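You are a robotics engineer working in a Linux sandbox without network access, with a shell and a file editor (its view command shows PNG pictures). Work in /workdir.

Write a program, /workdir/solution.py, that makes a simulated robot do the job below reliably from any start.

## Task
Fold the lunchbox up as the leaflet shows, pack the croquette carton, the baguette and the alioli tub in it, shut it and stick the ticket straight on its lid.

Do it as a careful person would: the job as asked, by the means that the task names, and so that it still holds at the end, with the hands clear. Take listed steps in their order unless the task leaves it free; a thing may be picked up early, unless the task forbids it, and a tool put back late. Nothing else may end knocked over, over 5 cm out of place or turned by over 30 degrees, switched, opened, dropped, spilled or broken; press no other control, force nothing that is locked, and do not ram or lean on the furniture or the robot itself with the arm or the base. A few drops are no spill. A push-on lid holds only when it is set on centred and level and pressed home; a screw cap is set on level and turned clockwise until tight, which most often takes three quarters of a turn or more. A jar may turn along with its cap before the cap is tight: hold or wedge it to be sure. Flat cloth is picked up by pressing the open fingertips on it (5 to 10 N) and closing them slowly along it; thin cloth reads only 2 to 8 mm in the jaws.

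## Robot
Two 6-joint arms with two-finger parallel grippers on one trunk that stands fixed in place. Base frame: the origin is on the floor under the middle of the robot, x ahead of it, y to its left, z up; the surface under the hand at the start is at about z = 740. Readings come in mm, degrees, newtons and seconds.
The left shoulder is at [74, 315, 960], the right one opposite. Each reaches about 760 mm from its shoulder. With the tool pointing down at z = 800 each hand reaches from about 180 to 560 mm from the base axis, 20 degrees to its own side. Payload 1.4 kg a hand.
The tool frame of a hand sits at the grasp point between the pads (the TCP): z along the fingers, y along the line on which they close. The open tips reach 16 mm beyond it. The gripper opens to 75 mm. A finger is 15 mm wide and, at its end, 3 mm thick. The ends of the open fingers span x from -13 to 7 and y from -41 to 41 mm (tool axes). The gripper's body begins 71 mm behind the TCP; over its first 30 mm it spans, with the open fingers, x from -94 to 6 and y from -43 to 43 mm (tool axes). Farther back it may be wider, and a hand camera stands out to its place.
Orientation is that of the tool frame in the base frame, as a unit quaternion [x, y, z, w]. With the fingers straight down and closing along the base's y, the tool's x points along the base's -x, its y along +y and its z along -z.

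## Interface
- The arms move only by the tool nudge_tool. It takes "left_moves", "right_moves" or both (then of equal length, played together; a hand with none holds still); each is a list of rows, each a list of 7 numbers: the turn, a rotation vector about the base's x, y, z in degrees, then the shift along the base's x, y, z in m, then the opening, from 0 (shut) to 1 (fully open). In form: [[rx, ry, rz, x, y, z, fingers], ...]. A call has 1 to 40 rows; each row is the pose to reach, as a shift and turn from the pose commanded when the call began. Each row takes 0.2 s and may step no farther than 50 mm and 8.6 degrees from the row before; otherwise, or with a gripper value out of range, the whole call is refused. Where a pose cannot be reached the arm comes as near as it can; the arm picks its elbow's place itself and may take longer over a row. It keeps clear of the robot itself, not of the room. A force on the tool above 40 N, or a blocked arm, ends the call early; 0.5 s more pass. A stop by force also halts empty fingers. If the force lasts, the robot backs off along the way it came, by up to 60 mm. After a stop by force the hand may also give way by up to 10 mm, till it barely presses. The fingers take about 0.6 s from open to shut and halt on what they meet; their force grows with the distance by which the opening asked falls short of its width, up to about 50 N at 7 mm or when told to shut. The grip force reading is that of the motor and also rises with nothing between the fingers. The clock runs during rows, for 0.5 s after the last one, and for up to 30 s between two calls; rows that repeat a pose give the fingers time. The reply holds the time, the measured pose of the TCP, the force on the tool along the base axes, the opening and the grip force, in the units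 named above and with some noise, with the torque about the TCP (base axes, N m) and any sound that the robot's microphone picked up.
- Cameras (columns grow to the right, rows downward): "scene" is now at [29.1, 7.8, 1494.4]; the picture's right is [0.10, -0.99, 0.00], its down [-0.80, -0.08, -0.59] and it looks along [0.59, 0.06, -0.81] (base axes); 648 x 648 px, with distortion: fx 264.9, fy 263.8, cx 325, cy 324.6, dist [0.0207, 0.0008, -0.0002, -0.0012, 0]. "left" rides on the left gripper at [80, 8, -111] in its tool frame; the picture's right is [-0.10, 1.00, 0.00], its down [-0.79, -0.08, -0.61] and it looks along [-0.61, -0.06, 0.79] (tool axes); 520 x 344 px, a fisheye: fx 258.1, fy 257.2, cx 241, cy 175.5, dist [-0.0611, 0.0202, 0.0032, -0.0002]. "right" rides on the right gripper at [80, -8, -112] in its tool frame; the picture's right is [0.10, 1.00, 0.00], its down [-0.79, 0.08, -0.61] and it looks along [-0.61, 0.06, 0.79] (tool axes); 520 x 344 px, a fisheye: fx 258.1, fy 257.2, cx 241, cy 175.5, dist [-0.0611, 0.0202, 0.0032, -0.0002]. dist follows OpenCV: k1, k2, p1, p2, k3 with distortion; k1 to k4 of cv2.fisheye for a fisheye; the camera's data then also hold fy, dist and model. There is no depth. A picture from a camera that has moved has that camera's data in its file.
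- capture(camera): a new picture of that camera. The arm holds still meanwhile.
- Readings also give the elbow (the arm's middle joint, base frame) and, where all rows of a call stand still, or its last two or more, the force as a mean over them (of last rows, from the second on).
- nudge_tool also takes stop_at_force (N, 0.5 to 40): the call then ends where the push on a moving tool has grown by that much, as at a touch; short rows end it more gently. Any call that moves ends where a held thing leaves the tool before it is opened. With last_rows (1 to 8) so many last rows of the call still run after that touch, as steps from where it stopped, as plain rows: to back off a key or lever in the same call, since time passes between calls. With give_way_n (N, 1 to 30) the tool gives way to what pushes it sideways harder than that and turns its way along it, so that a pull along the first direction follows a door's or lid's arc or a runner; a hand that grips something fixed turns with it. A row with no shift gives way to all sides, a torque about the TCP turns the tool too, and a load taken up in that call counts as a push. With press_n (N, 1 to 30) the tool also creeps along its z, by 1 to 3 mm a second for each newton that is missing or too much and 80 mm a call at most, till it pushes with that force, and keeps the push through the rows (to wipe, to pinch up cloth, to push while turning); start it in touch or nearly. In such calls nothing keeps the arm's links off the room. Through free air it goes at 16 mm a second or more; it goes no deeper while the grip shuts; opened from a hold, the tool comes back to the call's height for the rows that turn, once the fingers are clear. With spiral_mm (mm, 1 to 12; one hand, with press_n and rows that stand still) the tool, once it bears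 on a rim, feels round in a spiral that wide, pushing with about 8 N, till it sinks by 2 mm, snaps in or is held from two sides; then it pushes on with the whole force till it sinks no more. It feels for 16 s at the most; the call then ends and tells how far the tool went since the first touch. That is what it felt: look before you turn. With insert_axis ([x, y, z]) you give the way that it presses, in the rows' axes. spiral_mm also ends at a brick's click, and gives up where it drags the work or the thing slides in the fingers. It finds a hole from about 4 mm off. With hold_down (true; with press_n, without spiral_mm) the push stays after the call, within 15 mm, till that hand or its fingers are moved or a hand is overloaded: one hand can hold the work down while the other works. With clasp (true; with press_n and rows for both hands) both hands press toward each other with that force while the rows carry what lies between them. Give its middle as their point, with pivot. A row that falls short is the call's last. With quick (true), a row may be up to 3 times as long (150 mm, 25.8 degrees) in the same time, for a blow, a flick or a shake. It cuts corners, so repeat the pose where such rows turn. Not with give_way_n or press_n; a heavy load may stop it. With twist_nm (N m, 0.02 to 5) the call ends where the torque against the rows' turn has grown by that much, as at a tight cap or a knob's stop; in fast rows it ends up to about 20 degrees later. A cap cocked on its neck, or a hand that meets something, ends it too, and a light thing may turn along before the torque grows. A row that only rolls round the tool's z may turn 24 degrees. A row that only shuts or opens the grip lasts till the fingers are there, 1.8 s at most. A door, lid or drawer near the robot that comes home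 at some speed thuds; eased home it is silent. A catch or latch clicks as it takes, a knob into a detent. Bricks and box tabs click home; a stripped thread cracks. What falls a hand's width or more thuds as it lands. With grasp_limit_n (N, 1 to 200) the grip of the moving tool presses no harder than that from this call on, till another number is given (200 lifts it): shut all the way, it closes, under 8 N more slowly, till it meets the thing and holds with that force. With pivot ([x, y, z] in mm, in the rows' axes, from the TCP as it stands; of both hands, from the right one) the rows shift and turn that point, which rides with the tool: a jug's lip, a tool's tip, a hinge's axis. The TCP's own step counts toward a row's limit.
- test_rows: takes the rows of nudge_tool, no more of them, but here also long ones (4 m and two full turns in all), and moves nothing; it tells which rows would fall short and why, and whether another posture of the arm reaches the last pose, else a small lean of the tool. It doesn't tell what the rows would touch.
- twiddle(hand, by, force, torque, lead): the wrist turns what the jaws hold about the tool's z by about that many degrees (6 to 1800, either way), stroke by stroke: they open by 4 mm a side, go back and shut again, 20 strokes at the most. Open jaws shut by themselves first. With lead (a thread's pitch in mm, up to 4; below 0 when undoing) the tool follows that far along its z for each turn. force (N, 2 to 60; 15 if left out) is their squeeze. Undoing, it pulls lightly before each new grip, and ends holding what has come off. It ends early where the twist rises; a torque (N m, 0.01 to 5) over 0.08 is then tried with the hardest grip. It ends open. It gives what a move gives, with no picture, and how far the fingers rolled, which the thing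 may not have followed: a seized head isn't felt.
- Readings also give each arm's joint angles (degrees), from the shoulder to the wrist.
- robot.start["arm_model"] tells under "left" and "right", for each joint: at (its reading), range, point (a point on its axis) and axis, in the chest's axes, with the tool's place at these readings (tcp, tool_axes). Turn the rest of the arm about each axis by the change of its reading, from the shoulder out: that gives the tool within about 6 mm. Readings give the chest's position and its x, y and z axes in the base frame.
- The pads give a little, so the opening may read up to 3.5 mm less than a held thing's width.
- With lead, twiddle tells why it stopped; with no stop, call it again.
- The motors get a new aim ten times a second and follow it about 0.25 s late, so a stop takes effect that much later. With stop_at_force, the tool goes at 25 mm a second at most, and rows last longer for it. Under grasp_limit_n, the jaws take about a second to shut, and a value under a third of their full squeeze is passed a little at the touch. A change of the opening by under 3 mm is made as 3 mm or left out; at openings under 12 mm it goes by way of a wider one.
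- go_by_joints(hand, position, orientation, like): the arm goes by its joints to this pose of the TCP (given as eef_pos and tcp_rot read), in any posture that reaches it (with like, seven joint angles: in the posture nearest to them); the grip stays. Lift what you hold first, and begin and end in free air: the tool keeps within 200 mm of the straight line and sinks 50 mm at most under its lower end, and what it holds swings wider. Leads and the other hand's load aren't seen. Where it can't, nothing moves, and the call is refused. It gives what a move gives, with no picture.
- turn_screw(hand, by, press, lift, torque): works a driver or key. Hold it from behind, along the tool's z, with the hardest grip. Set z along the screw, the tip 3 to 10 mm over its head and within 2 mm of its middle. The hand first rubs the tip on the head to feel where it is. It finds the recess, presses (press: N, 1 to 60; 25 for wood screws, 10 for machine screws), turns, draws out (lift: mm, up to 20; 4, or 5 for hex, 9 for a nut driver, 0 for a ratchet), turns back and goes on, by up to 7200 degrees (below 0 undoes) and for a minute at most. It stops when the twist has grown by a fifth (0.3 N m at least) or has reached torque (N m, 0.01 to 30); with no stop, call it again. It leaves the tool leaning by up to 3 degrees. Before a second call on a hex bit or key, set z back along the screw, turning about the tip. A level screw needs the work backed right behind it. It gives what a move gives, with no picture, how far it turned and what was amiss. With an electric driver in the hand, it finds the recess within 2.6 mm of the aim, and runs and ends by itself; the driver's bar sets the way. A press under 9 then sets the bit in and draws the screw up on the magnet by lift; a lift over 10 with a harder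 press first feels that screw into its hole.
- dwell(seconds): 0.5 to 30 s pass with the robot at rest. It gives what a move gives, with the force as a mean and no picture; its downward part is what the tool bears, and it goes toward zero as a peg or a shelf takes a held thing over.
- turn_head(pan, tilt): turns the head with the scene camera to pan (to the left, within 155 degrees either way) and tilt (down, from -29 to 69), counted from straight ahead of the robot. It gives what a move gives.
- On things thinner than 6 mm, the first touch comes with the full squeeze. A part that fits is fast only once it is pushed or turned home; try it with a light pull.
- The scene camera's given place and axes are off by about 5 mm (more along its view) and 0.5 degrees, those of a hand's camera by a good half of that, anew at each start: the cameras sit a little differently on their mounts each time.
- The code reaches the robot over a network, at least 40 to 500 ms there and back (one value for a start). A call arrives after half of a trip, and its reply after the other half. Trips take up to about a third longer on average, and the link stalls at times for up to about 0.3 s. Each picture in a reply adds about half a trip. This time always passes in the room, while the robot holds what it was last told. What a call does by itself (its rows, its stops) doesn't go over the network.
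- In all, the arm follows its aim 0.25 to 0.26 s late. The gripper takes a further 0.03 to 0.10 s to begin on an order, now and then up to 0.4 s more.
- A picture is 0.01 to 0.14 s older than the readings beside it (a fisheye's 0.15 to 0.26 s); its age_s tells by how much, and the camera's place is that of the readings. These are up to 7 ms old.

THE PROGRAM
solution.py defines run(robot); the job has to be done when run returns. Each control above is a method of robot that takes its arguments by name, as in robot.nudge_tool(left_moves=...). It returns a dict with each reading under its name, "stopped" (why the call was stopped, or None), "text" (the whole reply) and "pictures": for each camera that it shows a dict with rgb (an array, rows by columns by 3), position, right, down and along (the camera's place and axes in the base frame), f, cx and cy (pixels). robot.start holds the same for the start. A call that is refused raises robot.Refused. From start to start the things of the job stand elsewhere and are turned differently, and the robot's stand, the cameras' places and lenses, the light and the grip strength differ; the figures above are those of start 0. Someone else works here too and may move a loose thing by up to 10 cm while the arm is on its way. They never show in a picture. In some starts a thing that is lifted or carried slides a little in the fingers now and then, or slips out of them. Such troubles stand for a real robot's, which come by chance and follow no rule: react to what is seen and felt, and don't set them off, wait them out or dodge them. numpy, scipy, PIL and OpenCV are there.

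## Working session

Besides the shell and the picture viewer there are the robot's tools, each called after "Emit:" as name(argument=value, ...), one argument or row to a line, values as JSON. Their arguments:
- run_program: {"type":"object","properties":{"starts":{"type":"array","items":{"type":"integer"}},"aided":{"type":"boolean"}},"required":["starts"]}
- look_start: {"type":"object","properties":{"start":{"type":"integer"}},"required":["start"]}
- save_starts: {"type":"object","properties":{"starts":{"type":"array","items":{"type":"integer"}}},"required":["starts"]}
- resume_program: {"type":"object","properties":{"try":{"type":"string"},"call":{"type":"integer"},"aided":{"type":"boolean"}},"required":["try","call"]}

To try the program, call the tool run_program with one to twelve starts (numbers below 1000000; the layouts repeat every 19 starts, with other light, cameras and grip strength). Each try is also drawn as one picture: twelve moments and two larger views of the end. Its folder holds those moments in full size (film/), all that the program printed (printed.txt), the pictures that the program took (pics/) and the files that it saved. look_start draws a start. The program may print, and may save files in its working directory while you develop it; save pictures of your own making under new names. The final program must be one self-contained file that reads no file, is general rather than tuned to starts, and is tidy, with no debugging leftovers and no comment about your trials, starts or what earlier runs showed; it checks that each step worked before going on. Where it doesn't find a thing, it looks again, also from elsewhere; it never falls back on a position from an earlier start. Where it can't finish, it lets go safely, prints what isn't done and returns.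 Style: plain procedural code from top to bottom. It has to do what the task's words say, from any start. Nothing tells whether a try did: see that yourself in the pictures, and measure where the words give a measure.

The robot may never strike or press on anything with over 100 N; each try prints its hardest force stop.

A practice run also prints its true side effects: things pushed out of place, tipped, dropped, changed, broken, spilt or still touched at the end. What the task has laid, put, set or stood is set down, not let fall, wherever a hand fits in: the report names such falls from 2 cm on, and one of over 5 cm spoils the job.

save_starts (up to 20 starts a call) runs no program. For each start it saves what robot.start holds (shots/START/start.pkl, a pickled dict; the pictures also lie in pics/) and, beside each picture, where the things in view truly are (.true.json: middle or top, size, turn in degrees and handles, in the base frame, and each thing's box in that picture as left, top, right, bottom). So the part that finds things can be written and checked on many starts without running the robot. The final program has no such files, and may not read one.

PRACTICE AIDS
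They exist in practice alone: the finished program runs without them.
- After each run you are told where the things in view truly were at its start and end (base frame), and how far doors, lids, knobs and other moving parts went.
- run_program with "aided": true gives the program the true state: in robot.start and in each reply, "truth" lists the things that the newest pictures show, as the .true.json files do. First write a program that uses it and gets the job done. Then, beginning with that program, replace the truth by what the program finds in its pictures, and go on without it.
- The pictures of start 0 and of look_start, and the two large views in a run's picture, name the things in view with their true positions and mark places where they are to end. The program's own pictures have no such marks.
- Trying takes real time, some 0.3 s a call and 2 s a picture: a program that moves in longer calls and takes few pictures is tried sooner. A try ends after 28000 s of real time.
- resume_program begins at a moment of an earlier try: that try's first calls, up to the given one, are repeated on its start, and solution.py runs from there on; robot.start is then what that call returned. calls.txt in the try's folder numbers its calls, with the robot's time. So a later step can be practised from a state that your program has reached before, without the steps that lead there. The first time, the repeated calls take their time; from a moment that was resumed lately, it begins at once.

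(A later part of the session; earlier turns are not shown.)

```bash
cd /workdir && ls
```

```text
boxm.py
build.py
cal5.py
core.py
dbg.py
dry.py
e1.py
e2.py
lib0.py
lid.py
model.py
pack.py
pics
runs
shots
solution.py
start0
steps.py
ticket.py
tmp
```

```bash
cd /workdir && cat core.py model.py
```

```text
import numpy as np
import cv2
from scipy.spatial.transform import Rotation
from scipy.optimize import least_squares
from scipy.ndimage import map_coordinates

HANDS = ("left", "right")
JOINTS = [0, 1, 3, 4, 5, 6]
STIFFNESS = np.array([80.0, 80.0, 80.0, 10.0, 10.0, 10.0])
FRICTION = np.array([0.4, -0.11, -0.1, 0.25, 0.64, 0.64])
FRICTION_GROWTH = np.array([0.0, 0.00343, 0.00373, 0.0091, 0.0032, 0.0])
SAG = np.array([0.0, 0.13, 0.15, 0.0, 0.0, 0.0])
TIP = np.array([1.0, 0.0, 16.0])
DOWN = np.diag([-1.0, 1.0, -1.0])
S = {}


def vec(*v):
    return np.array(v, float)


def unit(v):
    v = np.asarray(v, float)
    return v / np.linalg.norm(v)


def rot(v):
    return cv2.Rodrigues(np.radians(np.asarray(v, float)))[0]


def rotvec(R):
    return np.degrees(Rotation.from_matrix(R).as_rotvec())


def cross(a, b):
    return np.stack([a[..., 1] * b[..., 2] - a[..., 2] * b[..., 1], a[..., 2] * b[..., 0] - a[..., 0] * b[..., 2],
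                     a[..., 0] * b[..., 1] - a[..., 1] * b[..., 0]], -1)


def frame(z, x):
    z = unit(z)
    x = unit(np.asarray(x, float) - z * np.dot(x, z))
    return np.c_[x, np.cross(z, x), z]


def setup(robot):
    start = robot.start
    S.update(robot=robot, last=start)
    chest = np.array(start["chest position"])
    for hand in HANDS:
        m = start["arm_model"][hand]
        axes = np.array(m["axis"])[JOINTS]
        S[hand] = dict(at=np.array(m["at"])[JOINTS], limits=np.array(m["range"])[JOINTS],
                       points=np.array(m["point"])[JOINTS] + [0, 0, round(chest[2])],
                       axes=axes / np.linalg.norm(axes, axis=1)[:, None],
                       tcp=np.array(m["tcp"]) + [0, 0, round(chest[2])],
                       tool=Rotation.from_matrix(np.array(m["tool_axes"]).T).as_matrix(),
                       cal=np.zeros(18), grip=min(1.0, start[hand + "_finger_gap"] / 75))
        read_joints(hand)
        S[hand].update(aim=S[hand]["q"].copy(), goal=S[hand]["q"].copy(), force=np.zeros(6))


def chain(hand, q):
    arm = S[hand]
    R, t, points, axes = np.eye(3), np.zeros(3), np.empty((6, 3)), np.empty((6, 3))
    for i in range(6):
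        points[i], axes[i] = R @ arm["points"][i] + t, R @ arm["axes"][i]
        R = R @ rot(arm["axes"][i] * (q[i] - arm["at"][i]))
        t = points[i] - R @ arm["points"][i]
    return R @ arm["tcp"] + t, R @ arm["tool"], points, axes


def true_chain(hand, q, cal=None):
    cal = S[hand]["cal"] if cal is None else cal
    p, R, points, axes = chain(hand, q + cal[:6])
    B = rot(cal[12:15])
    t = points[0] + cal[15:18] - B @ points[0]
    return B @ (p + R @ TIP) + t, B @ R, points @ B.T + t, axes @ B.T


def solve(hand, p, R, q, model=true_chain):
    limits = S[hand]["limits"]
    q = q.copy()
    for _ in range(50):
        now, Rnow, points, axes = model(hand, q)
        e = np.r_[p - now, 150 * cv2.Rodrigues(R @ Rnow.T)[0].ravel()]
        if e @ e < 4e-4:
            break
        Jm = np.r_[cross(axes, now - points).T, 150 * axes.T]
        dq = np.degrees(np.linalg.solve(Jm.T @ Jm + 30 * np.eye(6), Jm.T @ e))
        q = np.clip(q + dq * min(1, 15 / np.abs(dq).max()), limits[:, 0] + 2, limits[:, 1] - 2)
    return q, np.linalg.norm(e)


def read_joints(hand):
    r = S["last"]
    q = np.array(r[hand + "_joint angles"])[JOINTS]
    p = np.array(r[hand + "_eef_pos"])
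    _, R, _, _ = chain(hand, q)
    S[hand]["q"] = solve(hand, p, R, q, chain)[0]


def tip_pose(hand):
    return true_chain(hand, S[hand]["q"])[:2]


def goal_pose(hand):
    return true_chain(hand, S[hand]["goal"])[:2]


def take(reply):
    S["last"] = reply
    for hand in HANDS:
        read_joints(hand)
    for line in reply["text"].split("\n"):
        if line.startswith("heard"):
            S["clicks"] = S.get("clicks", 0) + line.count("click")
        if not line.startswith(("time", "left_", "right_", "chest", "head", "left joints", "right joints", "stops so")):
            print("   >>", reply["time"], line)
    return reply


def send(aims, **options):
    """aims: for each hand a list of (joint aim, opening), one for each row."""
    count = max(len(a) for a in aims.values())
    aims = {h: a + a[-1:] * (count - len(a)) for h, a in aims.items()}
    poses = {h: [chain(h, S[h]["aim"])[:2]] for h in aims}
    rows = []
    for i in range(count):
        before = {h: rows[-1][h][0] if rows else S[h]["aim"] for h in aims}
        need = 1
        for h in aims:
            (p0, R0), (p1, R1) = poses[h][-1], chain(h, aims[h][i][0])[:2]
            need = max(need, np.linalg.norm(p1 - p0) / 46, np.linalg.norm(rotvec(R1 @ R0.T)) / 8.2)
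            poses[h].append((p1, R1))
        need = int(np.ceil(need))
        for k in range(1, need + 1):
            rows.append({h: (before[h] + (aims[h][i][0] - before[h]) * k / need, aims[h][i][1]) for h in aims})
    for first in range(0, len(rows), 40):
        part, moves = rows[first:first + 40], {}
        for h in aims:
            p0, R0 = chain(h, S[h]["aim"])[:2]
            moves[h + "_moves"] = []
            for row in part:
                p, R = chain(h, row[h][0])[:2]
                moves[h + "_moves"].append([*map(float, rotvec(R @ R0.T)), *map(float, (p - p0) / 1000), float(row[h][1])])
        reply = take(S["robot"].nudge_tool(**moves, **options))
        for h in aims:
            S[h]["aim"], S[h]["grip"] = part[-1][h]
        S.setdefault("log", []).append(({h: [r[h][0] for r in part] for h in aims}, {h: S[h]["q"] for h in HANDS}, reply["time"]))
        if reply["stopped"] or "out of reach" in reply["text"]:
            for h in HANDS if reply["stopped"] else aims:
                S[h].update(aim=S[h]["q"].copy(), goal=S[h]["q"].copy(), force=np.zeros(6))
            return False
    return True


def way(p=None, R=None, grip=None, force=None, speed=150.0, rows=1, lever=0.0, torque=None):
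    return dict(p=p, R=R, grip=grip, force=force, speed=speed, rows=rows, lever=lever, torque=torque)


def trace(hand, ways):
    arm = S[hand]
    q, grip, force = arm["goal"], arm["grip"], arm["force"]
    p, R = goal_pose(hand)
    out = []
    for w in ways:
        p1 = p if w["p"] is None else np.asarray(w["p"], float)
        R1 = R if w["R"] is None else w["R"]
        grip1 = grip if w["grip"] is None else w["grip"]
        force1 = np.zeros(3) if w["force"] is None else np.asarray(w["force"], float)
        force1 = np.r_[force1, np.cross(w["lever"] * R1[:, 1], force1) + (0 if w["torque"] is None else 1000 * np.asarray(w["torque"], float))]
        turn = rotvec(R1 @ R.T)
        n = int(np.ceil(max(w["rows"], np.linalg.norm(p1 - p) / (0.2 * w["speed"]), np.linalg.norm(turn) / min(6.5, 2 + 0.04 * w["speed"]))))
        for k in np.arange(1, n + 1) / n:
            q, miss = solve(hand, p + (p1 - p) * k, rot(turn * k) @ R, q)
            if miss > 3:
                S["misses"] = S.get("misses", 0) + 1
                if S["misses"] < 6:
                    print("MISS", hand, round(miss), (p + (p1 - p) * k).round(), q.round())
                if miss > 12 and not S.get("dry"):
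                    raise RuntimeError("out of reach")
            out.append((q, grip1, force + (force1 - force) * k))
        p, R, grip, force = p1, R1, grip1, force1
    return out


def push_offset(hand, q, force):
    p, _, points, axes = true_chain(hand, q)
    return np.degrees((cross(axes, p - points) @ force[:3] + axes @ force[3:]) / 1000 / STIFFNESS)


def dead_band(hand, q):
    """How far each joint's aim has to lead before the joint moves; it grows with the weight that the joint bears."""
    _, R, points, axes = chain(hand, q)
    arms = points[4] - points
    arms[4] = points[5] + 100 * R[:, 2] - points[4]
    return FRICTION + FRICTION_GROWTH * np.abs(cross(axes, arms)[:, 2])


def compensate(hand, steps):
    arm = S[hand]
    at, aims = arm["q"].copy(), []
    for q, grip, force in steps:
        push, band = push_offset(hand, q, force), dead_band(hand, q)
        side = np.clip((q - at) / 0.06, -1, 1)
        side = np.where(np.abs(push) > 0.5 * band, np.where(np.abs(q - at) > 0.15, side, np.sign(push)), side)
        aims.append((np.clip(q + push + side * band - SAG, arm["limits"][:, 0] + 0.5, arm["limits"][:, 1] - 0.5), grip))
        at = q
    return aims


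def move(left=None, right=None, **options):
    steps = {h: trace(h, w) for h, w in zip(HANDS, (left, right)) if w}
    ok = send({**S.pop("braced", {}), **{h: compensate(h, s) for h, s in steps.items()}}, **options)
    if ok:
        for h, s in steps.items():
            S[h]["goal"], _, S[h]["force"] = s[-1]
    return ok


def settle(*hands, tolerance=1.0, tries=4):
    for _ in range(tries):
        aims = {}
        for h in hands:
            arm = S[h]
            if np.linalg.norm(tip_pose(h)[0] - goal_pose(h)[0]) > tolerance:
                e = arm["goal"] - arm["q"]
                lead = arm["aim"] - arm["q"]
                loaded, band = np.sign(lead) == np.sign(e), dead_band(h, arm["q"])
                aim = np.where(loaded & (np.abs(lead) > 0.6 * band), arm["aim"] + e, arm["goal"] + 0.9 * np.sign(e) * band - SAG)
                aims[h] = [(np.where(np.abs(e) > 0.07, aim, arm["q"] + 0.5 * lead), arm["grip"])]
        if not aims:
            return
        send(aims)


def picture(camera):
    reply = S["robot"].capture(camera=camera)
    S["truth"] = reply.get("truth")
    return reply["pictures"][camera]


TABLE = 740.0
PANELS = {}


def add_panel(name, parent, hinge, axis, outline):
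    PANELS[name] = dict(parent=parent, hinge=vec(*hinge, 1.5), axis=vec(*axis, 0), outline=np.array([(u, v, 1.5) for u, v in outline]))


def mirrored(half):
    return [(u, -v) for u, v in half[::-1]]


def both_halves(half):
    return half + mirrored(half)


add_panel("base", None, (0, 0), (1, 0), both_halves([(-61.5, 103.2), (61.5, 103.2)]))
add_panel("front", "base", (-61.5, 0), (0, 1), both_halves([(-113.5, 0.01), (-116.5, 7.5), (-124.5, 11), (-124.5, 99.8), (-61.5, 99.8)]))
add_panel("back", "base", (61.5, 0), (0, -1), both_halves([(61.5, 99.8), (124.5, 99.8)]))
add_panel("lid", "back", (124.5, 0), (0, -1), both_halves([(124.5, 91.7), (244.5, 91.7)]))
add_panel("tuck", "lid", (244.5, 0), (0, -1), both_halves([(244.5, 86), (281, 86), (291, 83.3), (298.3, 76), (301, 66)]))
for side, hand in ((1, "left"), (-1, "right")):
    for name, parent, hinge, outline in (
            ("front ear", "front", 99.8, [(-123.5, 99.8), (-121.5, 134), (-108, 156.5), (-69, 156.5), (-65, 152.5), (-65, 99.8)]),
            ("back ear", "back", 99.8, [(65, 99.8), (65, 152.5), (69, 156.5), (108, 156.5), (121.5, 134), (123.5, 99.8)]),
            ("outer", "base", 103.2, [(-63, 103.2), (-63, 166.3), (63, 166.3), (63, 103.2)]),
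            ("top", hand + " outer", 166.3, [(-60, 166.3), (-60, 173.1), (60, 173.1), (60, 166.3)]),
            ("inner", hand + " top", 173.1, [(-59, 173.1), (-56.5, 234.3), (56.5, 234.3), (59, 173.1)]),
            ("wing", "lid", 91.7, [(127, 91.7), (131, 105), (141, 119), (157, 132), (179, 144.7), (220, 144.7), (238, 91.7)])):
        add_panel(hand + " " + name, parent, (0, side * hinge), (side, 0), outline if side > 0 else mirrored(outline))


def panel_frames(folds):
    frames = {"base": (np.eye(3), np.zeros(3))}
    for name, panel in PANELS.items():
        if panel["parent"]:
            R0, t0 = frames[panel["parent"]]
            R = rot(panel["axis"] * folds.get(name, 0.0))
            frames[name] = (R0 @ R, t0 + R0 @ (panel["hinge"] - R @ panel["hinge"]))
    return frames


def at(u, v, z):
    return S["box"][0] + S["box"][1] @ vec(u, v, z)


def along(*direction):
    return S["box"][1] @ vec(*direction)


def held(camera, swing=0.0, tilt=0.0):
    """The tool over the box: camera toward that azimuth, swung toward the camera, tilted toward a finger."""
    return S["box"][1] @ rot([0, 0, camera - 180]) @ rot([tilt, 0, 0]) @ rot([0, -swing, 0]) @ DOWN
```

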